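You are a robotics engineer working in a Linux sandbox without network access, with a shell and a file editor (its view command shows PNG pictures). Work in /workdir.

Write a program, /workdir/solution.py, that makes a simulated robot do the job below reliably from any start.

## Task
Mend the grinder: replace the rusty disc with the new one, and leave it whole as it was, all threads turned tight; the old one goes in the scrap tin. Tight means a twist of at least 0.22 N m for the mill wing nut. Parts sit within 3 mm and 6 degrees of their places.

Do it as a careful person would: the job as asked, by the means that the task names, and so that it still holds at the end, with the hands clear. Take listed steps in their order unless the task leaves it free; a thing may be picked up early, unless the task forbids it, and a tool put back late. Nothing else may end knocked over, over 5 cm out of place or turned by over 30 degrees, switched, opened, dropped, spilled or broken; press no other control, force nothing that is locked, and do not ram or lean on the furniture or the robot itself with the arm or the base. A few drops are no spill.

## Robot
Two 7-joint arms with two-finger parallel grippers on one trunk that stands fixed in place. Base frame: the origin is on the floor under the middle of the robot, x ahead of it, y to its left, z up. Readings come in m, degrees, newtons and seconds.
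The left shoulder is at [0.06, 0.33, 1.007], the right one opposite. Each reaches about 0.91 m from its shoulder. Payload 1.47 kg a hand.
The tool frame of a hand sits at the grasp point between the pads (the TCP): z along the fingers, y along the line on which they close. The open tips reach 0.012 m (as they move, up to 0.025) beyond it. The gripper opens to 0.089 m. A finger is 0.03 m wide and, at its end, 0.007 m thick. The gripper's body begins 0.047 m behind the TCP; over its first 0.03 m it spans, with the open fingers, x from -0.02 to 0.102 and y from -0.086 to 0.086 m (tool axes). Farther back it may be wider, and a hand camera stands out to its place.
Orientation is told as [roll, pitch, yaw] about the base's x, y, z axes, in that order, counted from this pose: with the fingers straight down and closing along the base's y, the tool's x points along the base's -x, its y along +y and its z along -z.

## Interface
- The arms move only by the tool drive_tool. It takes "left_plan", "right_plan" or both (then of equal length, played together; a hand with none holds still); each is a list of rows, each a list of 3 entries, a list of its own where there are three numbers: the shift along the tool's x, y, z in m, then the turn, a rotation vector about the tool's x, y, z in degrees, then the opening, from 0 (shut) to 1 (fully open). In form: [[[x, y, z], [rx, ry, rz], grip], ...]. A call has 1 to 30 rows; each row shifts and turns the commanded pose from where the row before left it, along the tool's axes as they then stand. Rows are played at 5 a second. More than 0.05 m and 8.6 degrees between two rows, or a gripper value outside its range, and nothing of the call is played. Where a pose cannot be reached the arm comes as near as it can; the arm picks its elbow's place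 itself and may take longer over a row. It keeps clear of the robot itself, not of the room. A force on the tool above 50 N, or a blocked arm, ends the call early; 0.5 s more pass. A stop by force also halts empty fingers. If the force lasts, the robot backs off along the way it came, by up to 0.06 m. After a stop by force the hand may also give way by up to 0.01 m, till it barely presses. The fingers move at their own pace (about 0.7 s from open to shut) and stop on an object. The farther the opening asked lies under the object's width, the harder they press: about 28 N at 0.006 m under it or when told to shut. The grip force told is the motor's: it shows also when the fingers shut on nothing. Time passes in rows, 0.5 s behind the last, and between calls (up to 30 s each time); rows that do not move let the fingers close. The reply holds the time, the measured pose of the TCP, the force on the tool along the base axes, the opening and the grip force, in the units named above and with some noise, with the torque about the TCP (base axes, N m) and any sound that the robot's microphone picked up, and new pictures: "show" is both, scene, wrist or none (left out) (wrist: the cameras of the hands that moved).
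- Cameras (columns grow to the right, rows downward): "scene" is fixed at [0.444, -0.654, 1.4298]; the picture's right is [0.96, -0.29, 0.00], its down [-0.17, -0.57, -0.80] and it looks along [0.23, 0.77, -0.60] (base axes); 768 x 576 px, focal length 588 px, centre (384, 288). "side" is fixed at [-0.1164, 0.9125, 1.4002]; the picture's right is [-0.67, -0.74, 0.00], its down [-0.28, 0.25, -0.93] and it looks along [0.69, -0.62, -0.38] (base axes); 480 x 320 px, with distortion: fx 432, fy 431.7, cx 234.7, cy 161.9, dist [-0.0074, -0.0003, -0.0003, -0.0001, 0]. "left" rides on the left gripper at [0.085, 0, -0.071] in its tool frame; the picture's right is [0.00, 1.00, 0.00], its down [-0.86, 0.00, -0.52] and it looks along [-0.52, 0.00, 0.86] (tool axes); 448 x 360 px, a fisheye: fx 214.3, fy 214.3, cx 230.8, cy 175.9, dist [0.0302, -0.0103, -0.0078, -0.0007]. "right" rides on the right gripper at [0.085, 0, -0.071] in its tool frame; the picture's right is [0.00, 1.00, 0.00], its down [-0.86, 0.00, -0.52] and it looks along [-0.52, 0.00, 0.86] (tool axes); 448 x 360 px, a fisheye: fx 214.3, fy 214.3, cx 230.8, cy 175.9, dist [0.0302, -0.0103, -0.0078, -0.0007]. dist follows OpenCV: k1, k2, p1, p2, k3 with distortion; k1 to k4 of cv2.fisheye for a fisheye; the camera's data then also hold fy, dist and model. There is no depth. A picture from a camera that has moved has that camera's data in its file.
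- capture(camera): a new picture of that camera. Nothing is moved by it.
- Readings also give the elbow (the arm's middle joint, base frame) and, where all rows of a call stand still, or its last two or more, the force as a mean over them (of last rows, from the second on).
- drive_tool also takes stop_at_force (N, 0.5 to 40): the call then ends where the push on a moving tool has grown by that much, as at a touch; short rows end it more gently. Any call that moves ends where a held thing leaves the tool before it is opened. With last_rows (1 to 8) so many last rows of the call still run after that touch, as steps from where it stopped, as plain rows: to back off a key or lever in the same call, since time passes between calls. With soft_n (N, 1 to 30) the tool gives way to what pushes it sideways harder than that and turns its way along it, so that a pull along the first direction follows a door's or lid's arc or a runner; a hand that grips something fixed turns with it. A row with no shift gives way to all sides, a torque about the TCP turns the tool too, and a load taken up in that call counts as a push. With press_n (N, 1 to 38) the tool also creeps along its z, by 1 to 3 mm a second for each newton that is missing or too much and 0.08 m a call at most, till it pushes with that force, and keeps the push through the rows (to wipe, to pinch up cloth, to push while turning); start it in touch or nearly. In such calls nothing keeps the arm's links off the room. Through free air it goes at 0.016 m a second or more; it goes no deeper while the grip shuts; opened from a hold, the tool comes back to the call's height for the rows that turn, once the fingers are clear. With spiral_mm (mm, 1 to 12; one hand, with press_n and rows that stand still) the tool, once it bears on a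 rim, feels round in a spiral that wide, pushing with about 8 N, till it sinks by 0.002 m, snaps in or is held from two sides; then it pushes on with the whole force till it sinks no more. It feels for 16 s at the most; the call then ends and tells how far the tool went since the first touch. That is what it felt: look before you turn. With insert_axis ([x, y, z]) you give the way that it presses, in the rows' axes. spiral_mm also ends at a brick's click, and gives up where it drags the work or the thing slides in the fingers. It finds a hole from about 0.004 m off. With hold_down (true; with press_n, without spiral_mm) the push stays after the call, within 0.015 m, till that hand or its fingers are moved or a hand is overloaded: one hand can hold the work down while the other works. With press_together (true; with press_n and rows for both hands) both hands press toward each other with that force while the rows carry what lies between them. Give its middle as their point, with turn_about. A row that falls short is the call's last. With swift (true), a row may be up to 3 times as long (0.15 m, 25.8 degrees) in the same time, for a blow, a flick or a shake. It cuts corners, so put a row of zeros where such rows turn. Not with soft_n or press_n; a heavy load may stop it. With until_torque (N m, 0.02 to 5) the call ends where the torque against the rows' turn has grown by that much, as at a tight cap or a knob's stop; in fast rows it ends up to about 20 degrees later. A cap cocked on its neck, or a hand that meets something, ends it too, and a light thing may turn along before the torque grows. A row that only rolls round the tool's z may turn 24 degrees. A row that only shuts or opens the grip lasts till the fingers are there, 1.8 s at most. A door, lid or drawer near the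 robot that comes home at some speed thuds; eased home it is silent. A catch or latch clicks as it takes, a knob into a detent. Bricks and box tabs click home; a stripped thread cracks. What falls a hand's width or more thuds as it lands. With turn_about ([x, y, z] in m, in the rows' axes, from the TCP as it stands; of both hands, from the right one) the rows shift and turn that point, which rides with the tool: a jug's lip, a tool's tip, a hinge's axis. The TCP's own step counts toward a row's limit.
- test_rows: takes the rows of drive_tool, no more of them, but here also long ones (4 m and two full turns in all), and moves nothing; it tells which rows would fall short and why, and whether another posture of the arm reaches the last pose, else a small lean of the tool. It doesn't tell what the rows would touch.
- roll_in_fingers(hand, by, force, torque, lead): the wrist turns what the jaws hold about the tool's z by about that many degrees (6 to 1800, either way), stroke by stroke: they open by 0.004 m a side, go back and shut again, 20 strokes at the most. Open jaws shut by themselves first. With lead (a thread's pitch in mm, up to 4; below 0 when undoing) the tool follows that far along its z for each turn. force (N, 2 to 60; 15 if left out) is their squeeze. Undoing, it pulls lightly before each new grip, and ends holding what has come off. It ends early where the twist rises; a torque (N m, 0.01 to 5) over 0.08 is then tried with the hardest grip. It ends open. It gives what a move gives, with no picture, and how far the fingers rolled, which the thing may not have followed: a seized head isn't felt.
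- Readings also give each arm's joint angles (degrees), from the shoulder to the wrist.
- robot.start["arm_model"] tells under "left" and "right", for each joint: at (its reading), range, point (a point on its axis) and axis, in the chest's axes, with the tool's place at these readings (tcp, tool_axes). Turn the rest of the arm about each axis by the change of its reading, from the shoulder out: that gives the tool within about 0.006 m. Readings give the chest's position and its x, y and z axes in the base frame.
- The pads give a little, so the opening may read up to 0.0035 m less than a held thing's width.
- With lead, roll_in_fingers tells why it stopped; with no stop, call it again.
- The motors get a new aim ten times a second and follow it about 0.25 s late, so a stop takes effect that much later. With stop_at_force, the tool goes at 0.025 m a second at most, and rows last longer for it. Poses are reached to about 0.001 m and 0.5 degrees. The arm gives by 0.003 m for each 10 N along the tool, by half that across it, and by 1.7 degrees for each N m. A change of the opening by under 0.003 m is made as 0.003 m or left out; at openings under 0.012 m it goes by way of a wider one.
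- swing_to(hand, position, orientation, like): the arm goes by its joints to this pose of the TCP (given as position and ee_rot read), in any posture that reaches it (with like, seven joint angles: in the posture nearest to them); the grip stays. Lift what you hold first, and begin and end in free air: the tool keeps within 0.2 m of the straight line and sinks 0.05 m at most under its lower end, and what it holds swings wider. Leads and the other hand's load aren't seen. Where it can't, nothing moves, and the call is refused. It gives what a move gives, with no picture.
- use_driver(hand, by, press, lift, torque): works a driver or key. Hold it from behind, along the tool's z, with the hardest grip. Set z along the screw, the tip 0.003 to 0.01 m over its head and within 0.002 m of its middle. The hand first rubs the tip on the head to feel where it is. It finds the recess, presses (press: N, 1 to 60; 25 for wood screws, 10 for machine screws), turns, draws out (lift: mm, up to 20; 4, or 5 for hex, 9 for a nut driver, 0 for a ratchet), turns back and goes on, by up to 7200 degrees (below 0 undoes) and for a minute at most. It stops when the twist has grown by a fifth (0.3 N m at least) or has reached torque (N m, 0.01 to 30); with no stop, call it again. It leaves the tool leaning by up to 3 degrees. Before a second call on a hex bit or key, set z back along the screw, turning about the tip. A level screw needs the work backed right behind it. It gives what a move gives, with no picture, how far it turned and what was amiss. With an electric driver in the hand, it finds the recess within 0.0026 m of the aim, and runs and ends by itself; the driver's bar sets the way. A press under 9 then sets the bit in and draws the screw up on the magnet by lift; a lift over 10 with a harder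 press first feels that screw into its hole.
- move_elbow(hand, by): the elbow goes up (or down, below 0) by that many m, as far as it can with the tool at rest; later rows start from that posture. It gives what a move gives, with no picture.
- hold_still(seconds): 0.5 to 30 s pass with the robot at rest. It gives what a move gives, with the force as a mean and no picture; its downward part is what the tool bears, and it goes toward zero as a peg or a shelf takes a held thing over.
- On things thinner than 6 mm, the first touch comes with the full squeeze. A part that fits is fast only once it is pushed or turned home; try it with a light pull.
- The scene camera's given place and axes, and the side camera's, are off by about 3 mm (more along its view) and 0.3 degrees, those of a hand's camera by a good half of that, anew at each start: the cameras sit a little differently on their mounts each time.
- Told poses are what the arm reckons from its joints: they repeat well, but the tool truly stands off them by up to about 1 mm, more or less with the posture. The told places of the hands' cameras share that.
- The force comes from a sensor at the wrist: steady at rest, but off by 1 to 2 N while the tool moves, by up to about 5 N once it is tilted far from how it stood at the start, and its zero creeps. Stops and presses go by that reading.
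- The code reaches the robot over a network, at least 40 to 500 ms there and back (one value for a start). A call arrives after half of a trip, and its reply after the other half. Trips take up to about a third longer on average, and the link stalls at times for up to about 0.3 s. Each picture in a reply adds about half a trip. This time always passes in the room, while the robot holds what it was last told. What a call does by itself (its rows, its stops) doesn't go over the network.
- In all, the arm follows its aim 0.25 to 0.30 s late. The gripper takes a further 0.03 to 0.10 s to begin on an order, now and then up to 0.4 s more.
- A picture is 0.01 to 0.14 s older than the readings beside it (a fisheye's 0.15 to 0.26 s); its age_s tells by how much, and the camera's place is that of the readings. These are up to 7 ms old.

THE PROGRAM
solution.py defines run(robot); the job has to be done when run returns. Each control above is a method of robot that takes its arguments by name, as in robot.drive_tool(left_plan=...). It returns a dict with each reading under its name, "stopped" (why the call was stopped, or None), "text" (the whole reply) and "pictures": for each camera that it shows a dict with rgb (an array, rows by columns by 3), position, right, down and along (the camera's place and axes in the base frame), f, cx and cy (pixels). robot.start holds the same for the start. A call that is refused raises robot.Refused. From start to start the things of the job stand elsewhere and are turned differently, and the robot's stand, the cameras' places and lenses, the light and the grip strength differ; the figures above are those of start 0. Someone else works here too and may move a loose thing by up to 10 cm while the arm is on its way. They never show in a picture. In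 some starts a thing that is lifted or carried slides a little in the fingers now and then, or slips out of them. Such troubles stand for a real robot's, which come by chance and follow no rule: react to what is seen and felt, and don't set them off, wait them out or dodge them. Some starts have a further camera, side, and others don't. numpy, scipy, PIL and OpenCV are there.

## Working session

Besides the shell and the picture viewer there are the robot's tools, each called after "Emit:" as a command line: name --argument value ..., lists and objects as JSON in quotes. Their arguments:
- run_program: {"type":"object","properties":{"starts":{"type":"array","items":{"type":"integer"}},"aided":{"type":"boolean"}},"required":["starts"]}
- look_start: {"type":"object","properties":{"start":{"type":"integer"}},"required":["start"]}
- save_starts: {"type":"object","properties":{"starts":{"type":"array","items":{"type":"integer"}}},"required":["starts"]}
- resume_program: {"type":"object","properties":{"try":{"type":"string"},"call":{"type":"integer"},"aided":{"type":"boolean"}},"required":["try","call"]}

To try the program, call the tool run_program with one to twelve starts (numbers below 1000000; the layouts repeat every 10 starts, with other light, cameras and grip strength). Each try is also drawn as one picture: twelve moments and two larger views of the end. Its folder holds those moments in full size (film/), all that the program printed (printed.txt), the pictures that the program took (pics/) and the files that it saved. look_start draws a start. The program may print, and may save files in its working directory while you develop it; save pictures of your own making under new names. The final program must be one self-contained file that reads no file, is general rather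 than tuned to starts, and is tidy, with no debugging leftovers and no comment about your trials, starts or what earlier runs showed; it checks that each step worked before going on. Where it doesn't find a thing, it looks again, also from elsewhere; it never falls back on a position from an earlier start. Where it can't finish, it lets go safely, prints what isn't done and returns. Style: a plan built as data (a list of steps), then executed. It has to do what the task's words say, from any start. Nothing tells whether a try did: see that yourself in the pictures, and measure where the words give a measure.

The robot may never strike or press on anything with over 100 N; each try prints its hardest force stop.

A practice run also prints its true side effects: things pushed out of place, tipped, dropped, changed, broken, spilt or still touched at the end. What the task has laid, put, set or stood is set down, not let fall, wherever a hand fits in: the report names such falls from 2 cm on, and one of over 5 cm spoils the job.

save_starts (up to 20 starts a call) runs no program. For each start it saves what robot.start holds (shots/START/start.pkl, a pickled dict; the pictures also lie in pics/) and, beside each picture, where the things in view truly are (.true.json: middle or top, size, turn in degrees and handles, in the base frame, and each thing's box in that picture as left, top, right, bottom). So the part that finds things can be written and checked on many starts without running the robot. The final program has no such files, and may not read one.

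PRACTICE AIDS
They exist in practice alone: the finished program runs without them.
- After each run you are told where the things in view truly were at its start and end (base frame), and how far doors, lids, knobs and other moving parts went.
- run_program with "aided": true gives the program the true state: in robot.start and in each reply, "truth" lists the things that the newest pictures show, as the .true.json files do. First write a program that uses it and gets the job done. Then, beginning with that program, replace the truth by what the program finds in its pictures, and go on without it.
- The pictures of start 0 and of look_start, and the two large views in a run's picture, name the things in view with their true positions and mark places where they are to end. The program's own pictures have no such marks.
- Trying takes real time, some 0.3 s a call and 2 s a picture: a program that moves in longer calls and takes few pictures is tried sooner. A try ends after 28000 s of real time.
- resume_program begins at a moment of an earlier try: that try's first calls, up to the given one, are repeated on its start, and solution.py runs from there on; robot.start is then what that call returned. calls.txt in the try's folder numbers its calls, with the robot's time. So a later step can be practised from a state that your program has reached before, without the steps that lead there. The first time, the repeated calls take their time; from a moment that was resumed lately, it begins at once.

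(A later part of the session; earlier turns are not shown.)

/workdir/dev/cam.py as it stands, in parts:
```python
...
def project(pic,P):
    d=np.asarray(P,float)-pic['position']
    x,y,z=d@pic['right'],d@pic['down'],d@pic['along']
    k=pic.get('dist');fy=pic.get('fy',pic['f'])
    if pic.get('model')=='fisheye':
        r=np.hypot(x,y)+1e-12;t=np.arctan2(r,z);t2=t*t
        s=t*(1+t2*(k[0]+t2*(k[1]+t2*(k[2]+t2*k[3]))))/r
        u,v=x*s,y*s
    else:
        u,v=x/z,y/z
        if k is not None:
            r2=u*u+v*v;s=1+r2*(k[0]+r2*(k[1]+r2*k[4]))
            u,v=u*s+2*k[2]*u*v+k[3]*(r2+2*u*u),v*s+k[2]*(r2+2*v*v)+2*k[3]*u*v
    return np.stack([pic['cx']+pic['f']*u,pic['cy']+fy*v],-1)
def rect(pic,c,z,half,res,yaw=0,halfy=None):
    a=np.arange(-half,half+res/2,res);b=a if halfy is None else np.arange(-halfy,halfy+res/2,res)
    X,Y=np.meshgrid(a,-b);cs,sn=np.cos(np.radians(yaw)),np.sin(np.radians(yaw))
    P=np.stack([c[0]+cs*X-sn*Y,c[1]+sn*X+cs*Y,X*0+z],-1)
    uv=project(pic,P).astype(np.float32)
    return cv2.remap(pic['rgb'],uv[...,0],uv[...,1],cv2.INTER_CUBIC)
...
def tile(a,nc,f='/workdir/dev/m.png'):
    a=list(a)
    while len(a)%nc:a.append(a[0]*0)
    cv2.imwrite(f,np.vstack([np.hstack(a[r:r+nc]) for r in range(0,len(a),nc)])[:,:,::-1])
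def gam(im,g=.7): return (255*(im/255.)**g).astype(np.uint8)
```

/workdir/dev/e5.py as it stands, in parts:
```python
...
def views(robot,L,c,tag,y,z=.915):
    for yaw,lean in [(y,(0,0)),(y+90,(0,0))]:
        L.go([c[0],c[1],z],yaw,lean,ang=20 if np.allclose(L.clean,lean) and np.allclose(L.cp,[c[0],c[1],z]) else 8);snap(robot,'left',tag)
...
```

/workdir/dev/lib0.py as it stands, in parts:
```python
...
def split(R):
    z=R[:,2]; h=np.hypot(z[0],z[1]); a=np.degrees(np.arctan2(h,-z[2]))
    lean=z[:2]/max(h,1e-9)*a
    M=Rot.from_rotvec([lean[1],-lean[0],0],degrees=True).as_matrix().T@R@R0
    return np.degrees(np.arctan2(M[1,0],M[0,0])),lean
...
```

```bash
cd /workdir; grep -H real runs/*_start2?/log.txt; grep -h "^q" runs/*_start23/log.txt runs/*_start22/log.txt
```

```text
runs/009_start20/log.txt:real 1798527114.386191 1798527159.7842636
runs/009_start21/log.txt:real 1798527085.0371902 1798527128.0430543
runs/009_start22/log.txt:real 1798527124.0023808 1798527167.07388
runs/009_start23/log.txt:real 1798527084.6912065 1798527131.1455688
runs/009_start24/log.txt:real 1798527125.2631636 1798527166.1458094
runs/009_start25/log.txt:real 1798527080.369026 1798527121.8092778
runs/009_start26/log.txt:real 1798527117.572582 1798527161.0240889
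runs/009_start27/log.txt:real 1798527149.1462443 1798527188.4172606
runs/009_start28/log.txt:real 1798527086.2132134 1798527132.6905675
runs/009_start29/log.txt:real 1798527147.5573137 1798527190.498074
q [ 20.5  56.2 -19.6  41.6  16.2  84.  -56.6]
q [ 23.8  57.7 -29.2  41.2  24.4  85.3  31. ]
q [ 27.8  60.1 -42.   40.9  35.5  87.4 117.7]
q [ 48.9  42.3 -19.1  84.8  15.5  55.7  -9. ]
q [ 28.3  28.  -23.3 105.6  17.4  37.4 -11.3]
q [  -7.3   40.7    7.6   67.    -5.    72.8 -133.9]
q [  1.7  40.6  -6.8  67.2   5.   72.7 -49. ]
q [ 12.3  42.7 -24.1  66.6  16.7  74.1  35.6]
q [21.9 55.4 -8.1 59.9  7.5 65.  -3.2]
q [23.2 43.9 -7.9 76.7  7.5 48.  -4. ]
```

```bash
cd /workdir/dev; cat > v2.py <<'E'
from cam import *
a=[]
for s in range(20,30):
    S=pickle.load(open(f'/workdir/runs/009_start{s}/shots.pkl','rb'))
    a.append(rect(S[0],(.72,.18),.73,.62,.0016,90,.24))
tile(a,2)
a=[]
for s in (21,22,23,25,26,27):
    S=pickle.load(open(f'/workdir/runs/009_start{s}/shots.pkl','rb'))
    a+=[S[i]['rgb'][20:290,80:380] for i in (1,2,3,4,5)]
tile(a,5,'/workdir/dev/m2.png')
E
python3 v2.py
```

```text
(no output)
```

View /workdir/dev/m.png

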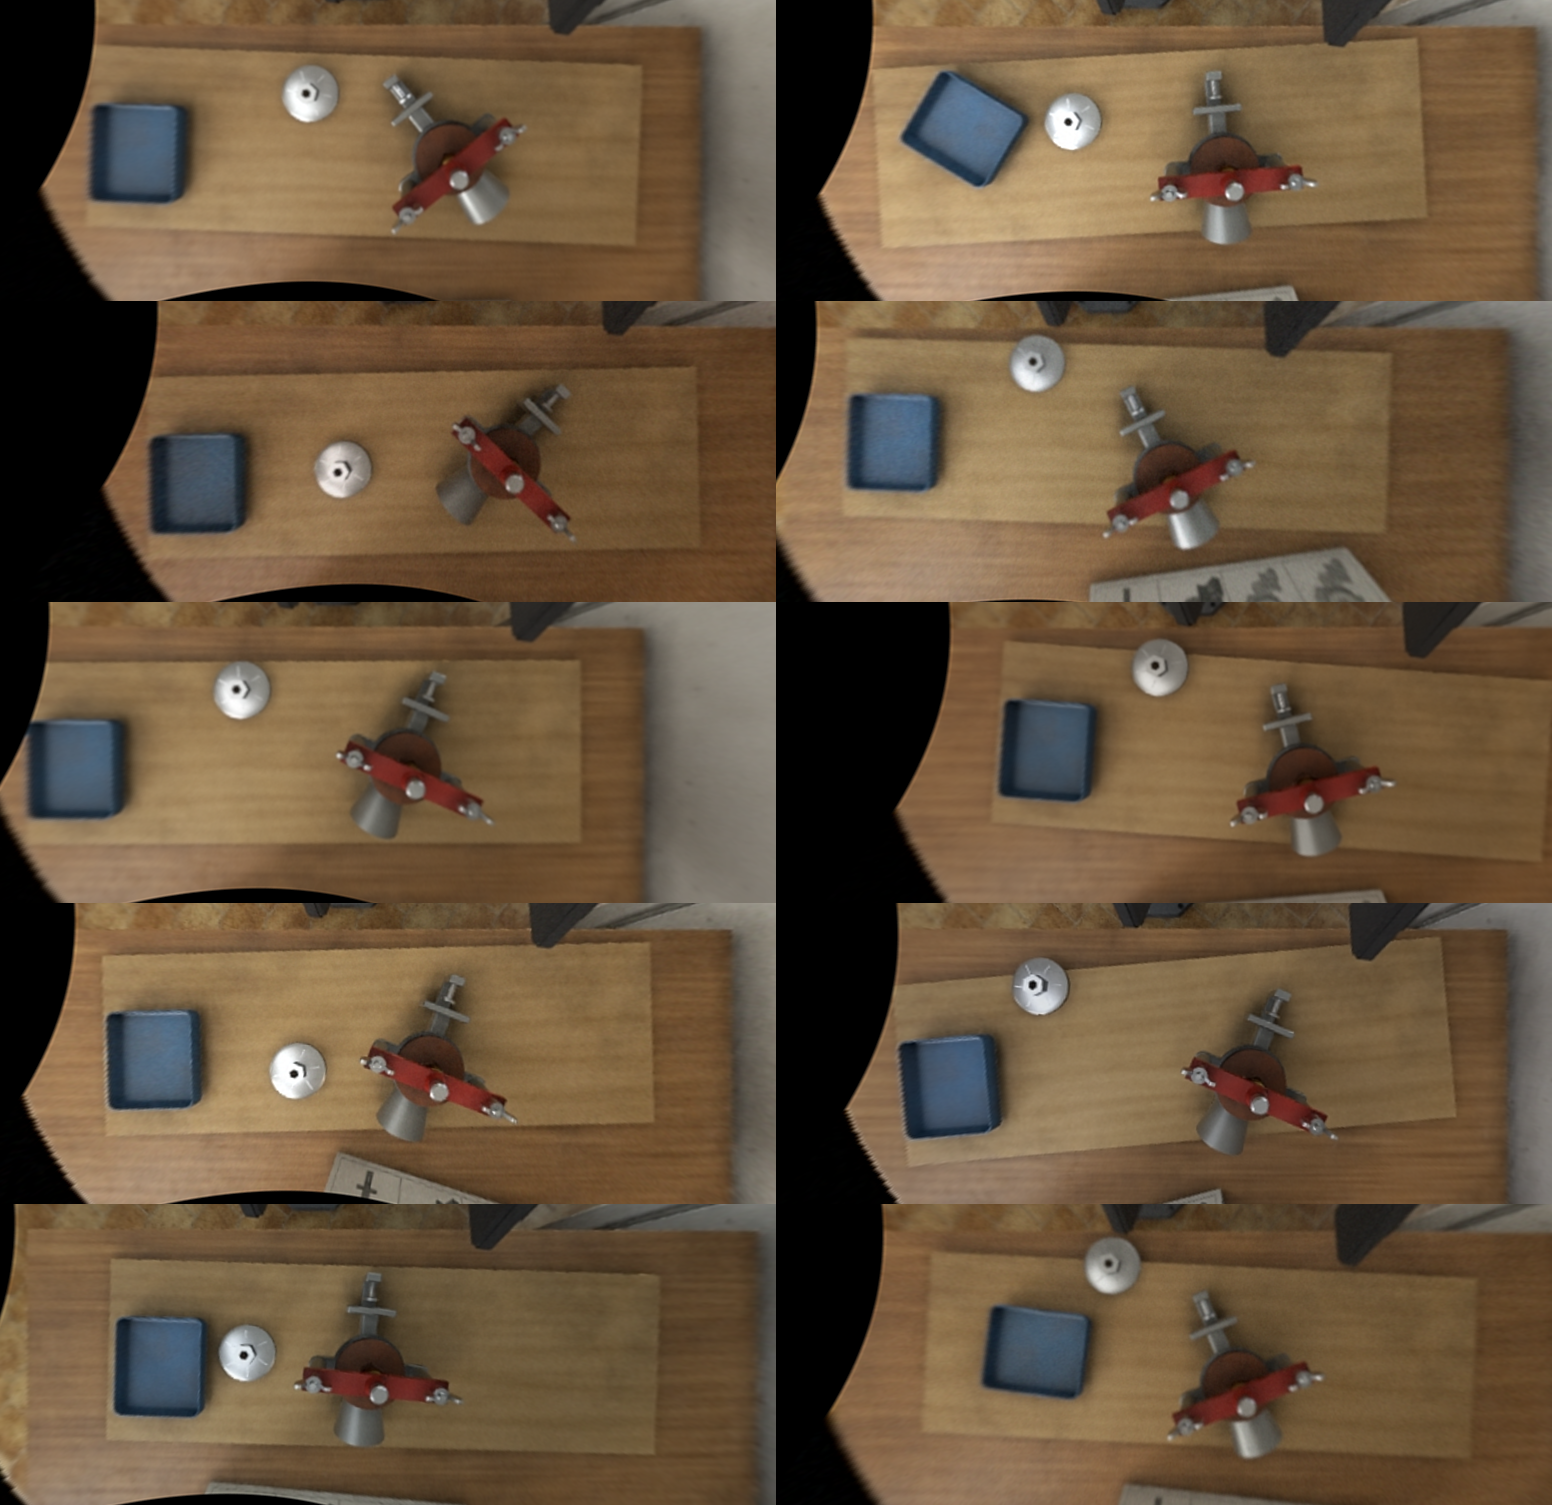

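View /workdir/dev/m2.png

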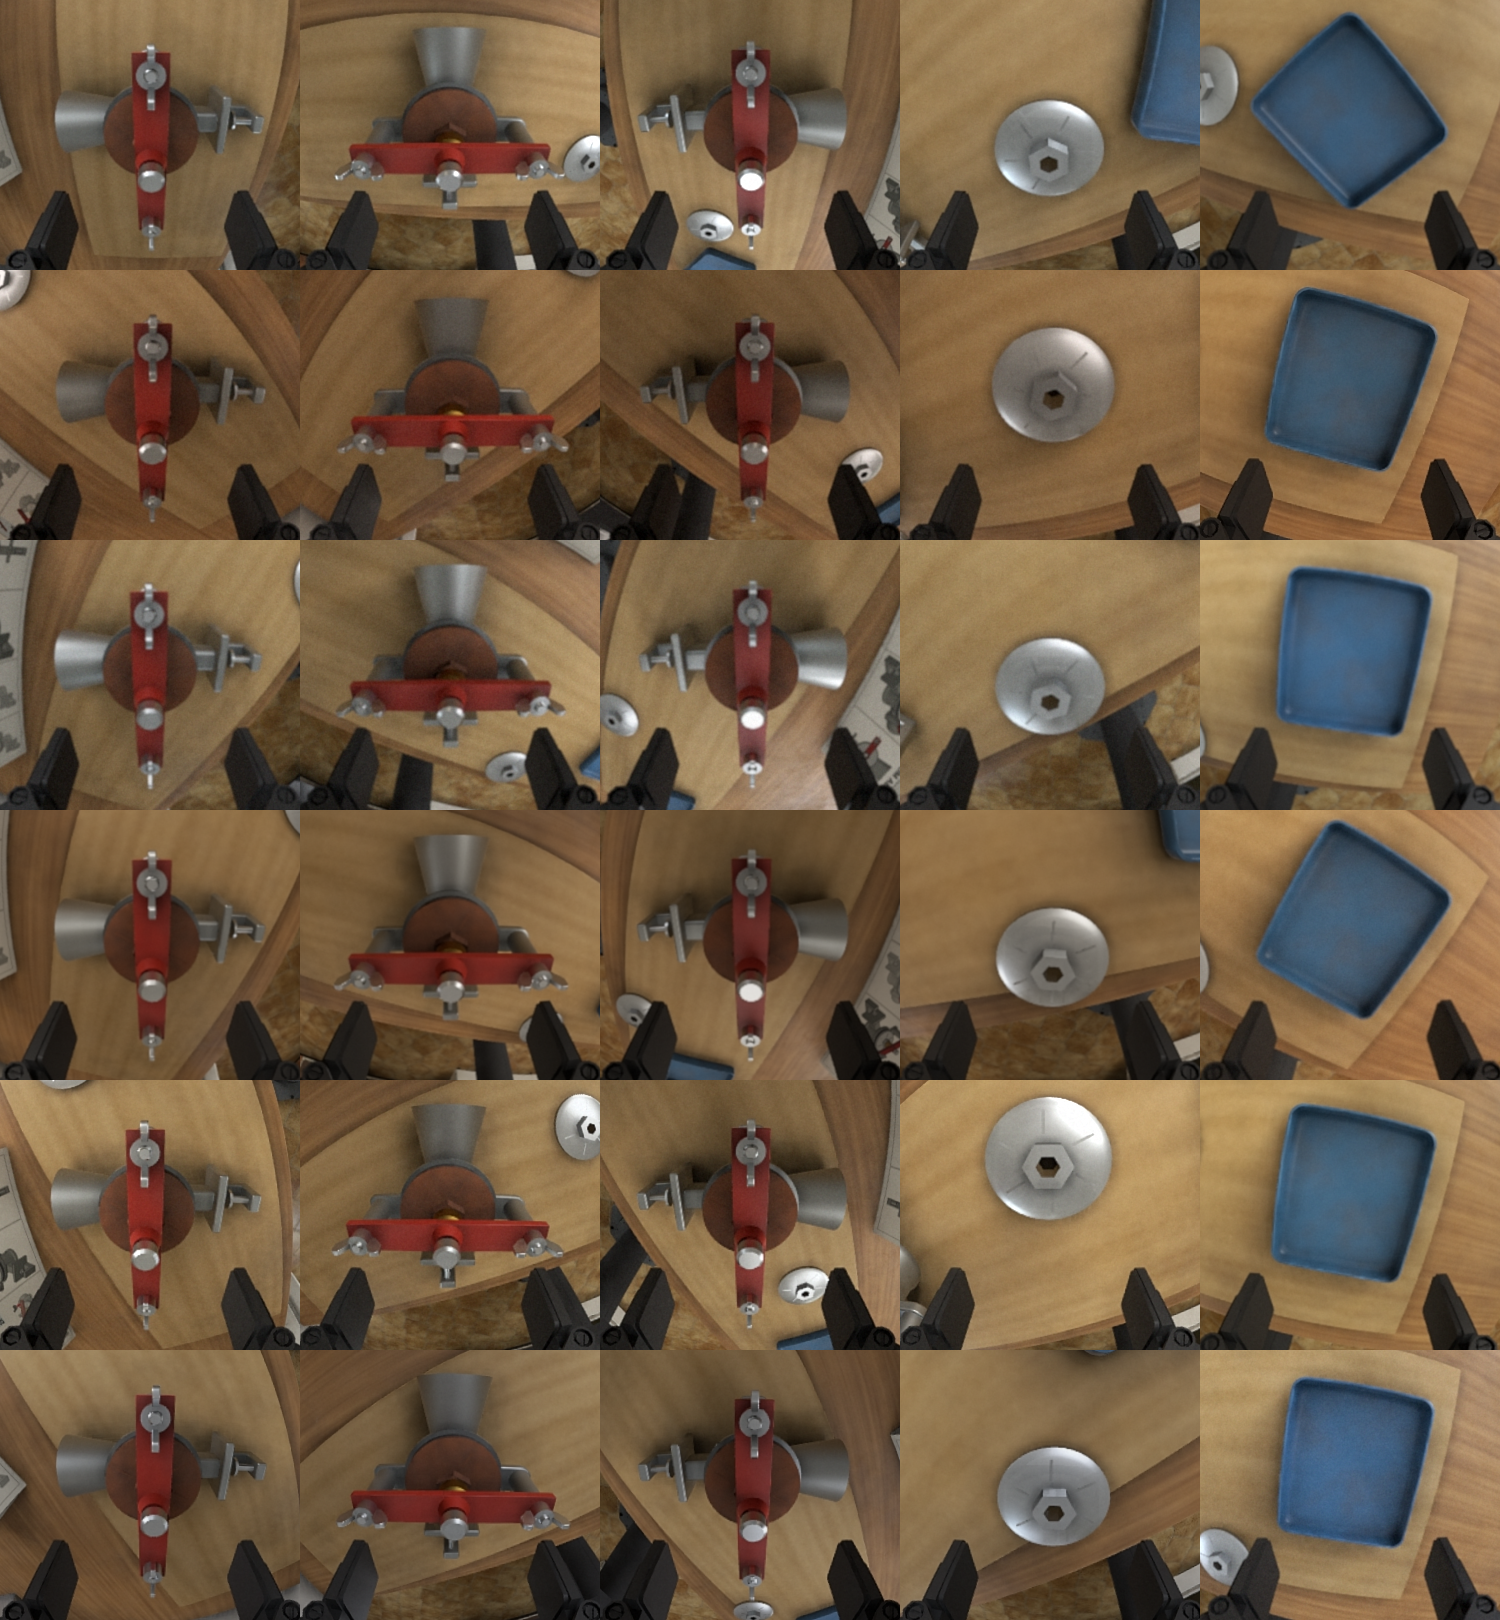

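```bash
cd /workdir/dev; cat > vis.py <<'E'
import cv2
import numpy as np
from scipy.spatial.transform import Rotation

MM = 0.001


# ---------------------------------------------------------------- geometry

def turn(rotvec):
    """Rotation matrix of a rotation vector in degrees."""
    return Rotation.from_rotvec(np.asarray(rotvec, float), degrees=True).as_matrix()


def unit(v):
    v = np.asarray(v, float)
    return v / np.maximum(np.linalg.norm(v, axis=-1, keepdims=True), 1e-12)


def heading(deg):
    return np.array([np.cos(np.radians(deg)), np.sin(np.radians(deg)), 0.0])


def bearing(v):
    return float(np.degrees(np.arctan2(v[1], v[0])))


def wrap(deg, period=360.0):
    return (deg + period / 2) % period - period / 2


class Pose:
    """A rigid placement; a * b puts b into a's frame."""

    def __init__(self, p=(0, 0, 0), R=None, yaw=0.0):
        self.p = np.array(p, float)
        self.R = turn([0, 0, yaw]) if R is None else R

    def __mul__(self, other):
        return Pose(self.p + self.R @ other.p, self.R @ other.R)

    def inverse(self):
        return Pose(-self.R.T @ self.p, self.R.T)

    def put(self, points):
        return np.asarray(points, float) @ self.R.T + self.p

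    def moved(self, shift=(0, 0, 0), rotvec=(0, 0, 0)):
        return Pose(self.p + shift, turn(rotvec) @ self.R)

    @property
    def yaw(self):
        return bearing(self.R[:, 0])

    @property
    def tilt(self):
        return float(np.degrees(np.arccos(np.clip(self.R[2, 2], -1, 1))))


# ------------------------------------------------- shapes of the parts (mm)

def circle(r, z, x=0.0, n=40):
    a = 2 * np.pi * (np.arange(n) + 0.5) / n
    return np.stack([x + r * np.cos(a), r * np.sin(a), np.full(n, float(z))], 1)


def hexagon(flats, z):
    return circle(flats / np.sqrt(3), z, n=6)


def oblong(x0, x1, y0, y1, z):
    return np.array([[x0, y0, z], [x1, y0, z], [x1, y1, z], [x0, y1, z]], float)


class Shape:
    """Convex solids, and points on those of their edges that show well in a picture."""

    def __init__(self, spacing=1.5):
        self.spacing = spacing * MM
        self.solids = []
        self.edges = np.zeros((0, 13))
        self.keys = []

    def line(self, a, b, normal1, normal2, crease, key):
        n = max(1, round(np.linalg.norm(b - a) / self.spacing))
        points = a + np.outer((np.arange(n) + 0.5) / n, b - a)
        rest = np.r_[unit(b - a), normal1, normal2, crease]
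        self.edges = np.vstack([self.edges, np.hstack([points, np.tile(rest, (n, 1))])])
        self.keys += [key] * n

    def solid(self, low, high, show="", key=""):
        """Add the hull of two outlines. show: t, b, s for the contour of top, bottom and sides; T, S for all of it."""
        low, high = low * MM, high * MM
        middle = (low.mean(0) + high.mean(0)) / 2
        up = unit(high.mean(0) - low.mean(0))
        low2, high2 = np.roll(low, -1, 0), np.roll(high, -1, 0)
        sides = unit(np.cross(low2 - low, high - low))
        sides *= np.sign(((low - middle) * sides).sum(1))[:, None]
        normals = np.vstack([sides, up, -up])
        self.solids.append((normals, np.r_[(sides * low).sum(1), up @ high[0], -up @ low[0]]))
        for i, side in enumerate(sides):
            if "t" in show.lower():
                self.line(high[i], high2[i], side, up, "T" in show, key + ".t")
            if "b" in show:
                self.line(low[i], low2[i], side, -up, False, key + ".b")
            if "s" in show.lower():
                self.line(low[i], high[i], side, sides[i - 1], "S" in show, key + ".s")
        return self

    def mark(self, outline, key=""):
        """Add an outline that lies in an upward face, as the rim of a hole does."""
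        for a, b in zip(outline * MM, np.roll(outline, -1, 0) * MM):
            self.line(a, b, (0, 0, 1), (0, 0, 1), True, key + ".m")
        return self

    def hides(self, points, eye):
        """Which of the points this shape hides from the eye (both in its own frame)."""
        hidden = np.zeros(len(points), bool)
        for normals, offsets in self.solids:
            start = points @ normals.T - offsets + 0.3 * MM
            slope = (eye - points) @ normals.T
            with np.errstate(divide="ignore", invalid="ignore"):
                cross = -start / slope
            enter = np.where(slope < 0, cross, 0).max(1)
            leave = np.where(slope >= 0, cross, 1).min(1)
            hidden |= np.maximum(enter, 0) < np.minimum(leave, 1)
        return hidden


STUD_X = 66.0


def body_shape():
    s = Shape()
    s.solid(circle(47, 64), circle(47, 70), "T", "flange")
    s.solid(circle(44, 70), circle(44, 79), "T", "ring")
    s.mark(circle(21, 79), "ringin")
    s.solid(circle(27, 0), circle(27, 64))
    s.solid(hexagon(12, 79), hexagon(12, 105))
    s.solid(hexagon(12, 105), hexagon(10, 106), "T", "shaft")
    for x in (-STUD_X, STUD_X):
        s.solid(circle(11, 68, x), circle(9, 118, x), "Ts", "post")
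        s.solid(circle(4, 118, x, 24), circle(4, 141, x, 24), "s", "stud")
        s.solid(circle(4, 141, x, 24), circle(3.2, 142, x, 24), "T", "studtop")
    lying = [0, 2, 1]
    s.solid(circle(20, 30)[:, lying] + [0, 0, 35], circle(35, 97)[:, lying] + [0, 0, 35], "ts", "hopper")
    s.solid(oblong(-35, 35, -85, -77, 0), oblong(-35, 35, -85, -77, 60), "T", "plate")
    s.solid(oblong(-11, 11, -132, -27, 0), oblong(-11, 11, -132, -27, 45))
    return s


def disc_shape():
    s = Shape()
    s.solid(circle(44, 0), circle(44, 4), "tb", "rim")
    s.solid(circle(44, 4), circle(17, 9))
    s.solid(hexagon(28, 9), hexagon(28, 21), "TS", "hub")
    return s.mark(hexagon(13, 21), "bore")


def cup_shape():
    return Shape().solid(circle(13, 0), circle(13, 16), "Tbs", "cup")


def yoke_shape():
    s = Shape()
    s.solid(oblong(-79, 79, -12, 12, 0), oblong(-79, 79, -12, 12, 8), "tbs", "bar")
    s.solid(circle(11, 8), circle(10, 18))
    s.solid(circle(9, 22), circle(9, 34), "ts", "knob")
    for x in (-STUD_X, STUD_X):
        s.mark(circle(4.8, 8, x, 24), "hole")
    return s


def nut_shape():
    s = Shape(1.0)
    s.solid(circle(8.5, 0), circle(8.5, 12), "Ts", "nut")
    s.mark(circle(4.3, 12, n=24), "nutbore")
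    wing = np.array([[8, 2], [13, 5], [19, 15], [19, 19], [16, 22], [12, 21], [8, 13]], float)
    for side in (-1, 1):
        face = np.stack([side * wing[:, 0], np.zeros(len(wing)), wing[:, 1]], 1)
        s.solid(face - [0, 1.6, 0], face + [0, 1.6, 0], "tbs", "wing")
    return s


def tip_length(width):
    """How far the finger tips stand beyond the TCP at this opening."""
    return MM * np.interp(width / MM, [0, 17, 35, 45, 55, 70, 89], [24.2, 24.9, 24.4, 23.4, 21.8, 18.3, 12.1])


def hand_shape(width):
    s, gap, tip = Shape(), width / MM / 2, tip_length(width) / MM
    for side in (-1, 1):
        for x, y0, y1, z0, z1 in ((16.5, -0.3, 9, tip - 45, tip + 1), (18, 4, 15, tip - 45, tip - 16),
                                  (20, 2, 45, -70, tip - 36)):
            a, b = side * (gap + y0), side * (gap + y1)
            s.solid(oblong(-x, x, a, b, z0), oblong(-x, x, a, b, z1))
    return s.solid(oblong(-40, 40, -90, 90, -80), oblong(-40, 40, -90, 90, -45))


# ---------------------------------------------------------------- pictures

class View:
    """A picture of a hand camera. mount corrects the camera's told place, in the tool's axes (mm, degrees)."""

    def __init__(self, picture, tool, width, mount):
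        self.picture, self.tool, self.mount = picture, tool, mount
        self.hand = hand_shape(width)
        self.told = Pose(picture["position"], np.stack([picture[k] for k in ("right", "down", "along")], 1))
        self.rgb = picture["rgb"].astype(np.float32)
        r, g, b = cv2.split(cv2.GaussianBlur(self.rgb, (0, 0), 0.6) * np.float32(100 / self.rgb.mean()))
        self.colour = cv2.merge([(r + g + b) / 6, r - g, g - b])

    @property
    def camera(self):
        return self.told.moved(self.tool.R @ self.mount[:3] * MM, self.tool.R @ self.mount[3:])

    def project(self, points):
        camera, pic = self.camera, self.picture
        d = (points - camera.p) @ camera.R
        r = np.hypot(d[..., 0], d[..., 1]) + 1e-12
        angle = np.arctan2(r, d[..., 2])
        scale = angle * np.polyval([*pic["dist"][3::-1], 1], np.minimum(angle, 1.3) ** 2) / r
        return d[..., :2] * scale[..., None] * (pic["f"], pic["fy"]) + (pic["cx"], pic["cy"])

    def inside(self, pixels, margin=6):
        size = np.array(self.rgb.shape[1::-1])
        return ((pixels > margin) & (pixels < size - margin)).all(-1) & (np.linalg.norm(pixels - size / 2, axis=-1) < 225)

    def sample(self, image, pixels):
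        flat = pixels.reshape(-1, pixels.shape[-2], 2).astype(np.float32)
        values = cv2.remap(image, flat, None, cv2.INTER_LINEAR, borderMode=cv2.BORDER_REPLICATE)
        return values.reshape(*pixels.shape[:-1], -1)

    def edges(self, shape, pose, others=()):
        """The shape's edge points that show here: their indices and their normals in the picture."""
        eye = self.camera.p
        e = shape.edges
        sight = pose.inverse().put(eye) - e[:, :3]
        front1, front2 = (sight * e[:, 6:9]).sum(1) > 0, (sight * e[:, 9:12]).sum(1) > 0
        index = np.flatnonzero((front1 != front2) | (front1 & (e[:, 12] > 0)))
        points = pose.put(e[index, :3])
        pixels = self.project(points)
        along = self.project(points + MM * e[index, 3:6] @ pose.R.T) - pixels
        seen = self.inside(pixels) & (np.linalg.norm(along, axis=1) > 0.12)
        for solid, at in ((shape, pose), (self.hand, self.tool), *others):
            back = at.inverse()
            seen &= ~solid.hides(back.put(points), back.put(eye))
        return index[seen], unit(along[seen, ::-1] * (1, -1))

    def nearest_edge(self, pixels, normals, reach):
        """Offset along each normal to the best colour edge within reach (pixels), and that edge's strength."""
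        steps = np.arange(-reach - 1.5, reach + 1.51, 0.5)
        across = pixels[:, None] + steps[:, None] * normals[:, None]
        along = (normals[:, ::-1] * (1, -1))[:, None]
        profile = sum(self.sample(self.colour, across + k * along) for k in (-1, 0, 1)) / 3
        slope = np.linalg.norm(profile[:, 4:] - profile[:, :-4], axis=2)
        left, mid, right, steps = slope[:, :-2], slope[:, 1:-1], slope[:, 2:], steps[3:-3]
        worth = np.where((mid >= left) & (mid > right), mid * np.exp(-(steps / reach) ** 2), 0)
        best = (np.arange(len(pixels)), worth.argmax(1))
        bend = np.maximum(2 * mid[best] - left[best] - right[best], 1e-6)
        offset = steps[best[1]] + np.clip(0.25 * (right[best] - left[best]) / bend, -0.25, 0.25)
        return offset, np.where(worth[best] > 0, mid[best], 0)


FLAT = (20, 20, 0, 0, 0, 20)
FREE_HEIGHT = (20, 20, 20, 0, 0, 20)
MOUNT_PLAY = (2, 2, 0, 0.2, 0.2, 0.2)


def fit(views, shapes, pose, play=FLAT, others=(), reaches=(5, 3, 2, 2), mount_play=(0,) * 6, trace=None):
    """Move a pose till the edges of the shapes [(shape, place in that pose)] lie on those in the views.

    play is how far the pose may be off (x, y, z in mm, turns in degrees; 0 holds it), mount_play the same for
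    the camera's mount, which is corrected in place. Gives the pose and the share of edge points that were met.
    """
    spread = np.array([*play, *mount_play], float)
    free = np.flatnonzero(spread)
    mount, first_mount = views[0].mount, views[0].mount.copy()
    x, share = np.zeros(12), 0.0

    def place(x):
        mount[:] = first_mount + x[6:]
        return pose.moved(x[:3] * MM, x[3:6])

    for reach in reaches:
        now, found = place(x), []
        solids = [(shape, now * at) for shape, at in shapes]
        for view in views:
            for k, (shape, at) in enumerate(shapes):
                index, normals = view.edges(*solids[k], [*solids[:k], *solids[k + 1:], *others])
                if len(index):
                    points = at.put(shape.edges[index, :3])
                    pixels = view.project(now.put(points))
                    offset, strength = view.nearest_edge(pixels, normals, reach)
                    found.append((view, points, normals, pixels + offset[:, None] * normals, strength, [shape.keys[i] for i in index]))
        if not found:
            break

        def misfit(x):
            now = place(x)
            return np.concatenate([((v.project(now.put(p)) - goal) * n).sum(1) for v, p, n, goal, *_ in found])

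        strength = np.concatenate([f[4] for f in found])
        trust = strength ** 2 / (strength ** 2 + 10 ** 2)
        error = misfit(x)
        slopes = np.stack([(misfit(x + 0.05 * np.eye(12)[i]) - error) / 0.05 for i in free], 1)
        step = np.zeros(len(free))
        for _ in range(8):
            weight = 0.3 * trust / (1 + ((error + slopes @ step) / (0.3 * reach)) ** 2) ** 2
            normal = slopes.T @ (weight[:, None] * slopes) + np.diag(spread[free] ** -2.0)
            step = -np.linalg.solve(normal, slopes.T @ (weight * error) + x[free] / spread[free] ** 2)
        x[free] += step
        share = float(np.mean((np.abs(error + slopes @ step) < 1) & (strength > 5)))
        if trace is not None:
            trace.update(found=found, error=error + slopes @ step, trust=trust, pose=place(x), cov=np.sqrt(np.diag(np.linalg.inv(normal))))
    return place(x), share
E
cat > dv.py <<'E'
from vis import *
import pickle,sys
from cam import tile,gam,rect,grid
np.set_printoptions(suppress=True,linewidth=200,precision=2)
CR=np.array([[0,1,0],[-.8572,0,-.515],[-.515,0,.8572]]).T
def mkview(p,width,mount):
    Rc=np.stack([p[k] for k in('right','down','along')],1);R=Rc@CR.T
    u,_,vt=np.linalg.svd(R);R=u@vt
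    return View(p,Pose(p['position']-R@[.085,0,-.071],R),width,mount)
def overlay(v,solids,sc=3,crop=(70,30,390,300),dots=True):
    im=cv2.resize(gam(v.picture['rgb'],.75),None,fx=sc,fy=sc,interpolation=cv2.INTER_CUBIC)
    for k,(s,at) in enumerate(solids):
        i,n=v.edges(s,at,solids[:k]+solids[k+1:])
        if not len(i): continue
        px=v.project(at.put(s.edges[i,:3]))
        for q in px: cv2.circle(im,(int((q[0]+.5)*sc*4-2),int((q[1]+.5)*sc*4-2)),3,(0,255,0),-1,cv2.LINE_AA,2)
    return im[int(crop[1]*sc):int(crop[3]*sc),int(crop[0]*sc):int(crop[2]*sc)]
def Z(z,x=0,yaw=0): return Pose((x*MM,0,z*MM),yaw=yaw)
def load(r): return pickle.load(open(f'/workdir/runs/{r}/shots.pkl','rb'))
E
cat > v3.py <<'E'
from dv import *
import time
B,D,C,Y,N=body_shape(),disc_shape(),cup_shape(),yoke_shape(),nut_shape()
full=[(B,Z(0)),(D,Z(79)),(C,Z(100)),(Y,Z(118)),(N,Z(126,66)),(N,Z(126,-66))]
for s in range(20,30):
    S=load(f'009_start{s}');m=np.zeros(6)
    t=[x for x in S[1]['truth'] if 'yoke' in x['name']][0]
    V=[mkview(p,.089,m) for p in S[1:4]];t0=time.time();tr={}
    P,sh=fit(V,full,Pose([*t['centre'][:2],.73],yaw=t['yaw']),FREE_HEIGHT,reaches=(6,4,3,2,2),mount_play=MOUNT_PLAY,trace=tr)
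    print(s,(P.p-[*t['centre'][:2],.73])*1000,round(P.yaw-t['yaw'],2),round(sh,2),m,round(time.time()-t0,1))
    if s==26: a=[overlay(v,[(x,P*y) for x,y in full],2.6,(90,30,370,290)) for v in V[:2]]
S=load('008_start0');m=np.zeros(6);V=[mkview(p,.05,m) for p in S if p['tag']=='bare']
P,sh=fit(V,full[:1],Pose([.708,.268,.73],yaw=-51),FREE_HEIGHT,reaches=(6,4,3,2,2),mount_play=MOUNT_PLAY);print(P.p,sh,m)
a+=[overlay(v,[(B,P)],2.6,(90,30,370,290)) for v in V[:2]]
tile(a,2)
E
python3 v3.py
```

```text
20 [ 0.68 -1.46  1.61] -0.61 0.69 [ 0.75  0.14  0.    0.03 -0.02 -0.  ] 0.3
21 [ 0.54  0.5  -0.44] -0.06 0.68 [ 1.32  0.35  0.   -0.05 -0.03 -0.01] 0.3
22 [-0.08  0.34  1.48] 0.15 0.64 [ 2.53 -1.73  0.    0.   -0.12  0.03] 0.3
23 [ 0.88  1.03 -1.52] 0.04 0.67 [ 0.77 -0.32  0.   -0.17 -0.07  0.01] 0.3
24 [-1.31  0.67  4.24] 0.15 0.64 [-1.06  1.75  0.    0.02 -0.11 -0.03] 0.3
25 [-0.11 -0.67  2.51] -0.16 0.68 [ 0.09 -0.32  0.   -0.06 -0.11  0.  ] 0.3
26 [ 0.44 -0.35 -0.15] -0.41 0.66 [-0.16  2.13  0.   -0.04 -0.11 -0.03] 0.3
27 [-1.22 -0.54  1.25] -0.59 0.64 [-0.94 -1.46  0.    0.01 -0.17  0.02] 0.3
28 [ 0.14 -0.35  1.34] -0.27 0.67 [-0.56  0.09  0.   -0.05  0.01 -0.  ] 0.3
29 [-0.6  -0.23 -0.66] -0.32 0.65 [-1.04  0.45  0.   -0.03 -0.06 -0.01] 0.3
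[0.71 0.27 0.73] 0.5720101781170484 [ 0.65  0.45  0.   -0.09  0.01 -0.01]
```

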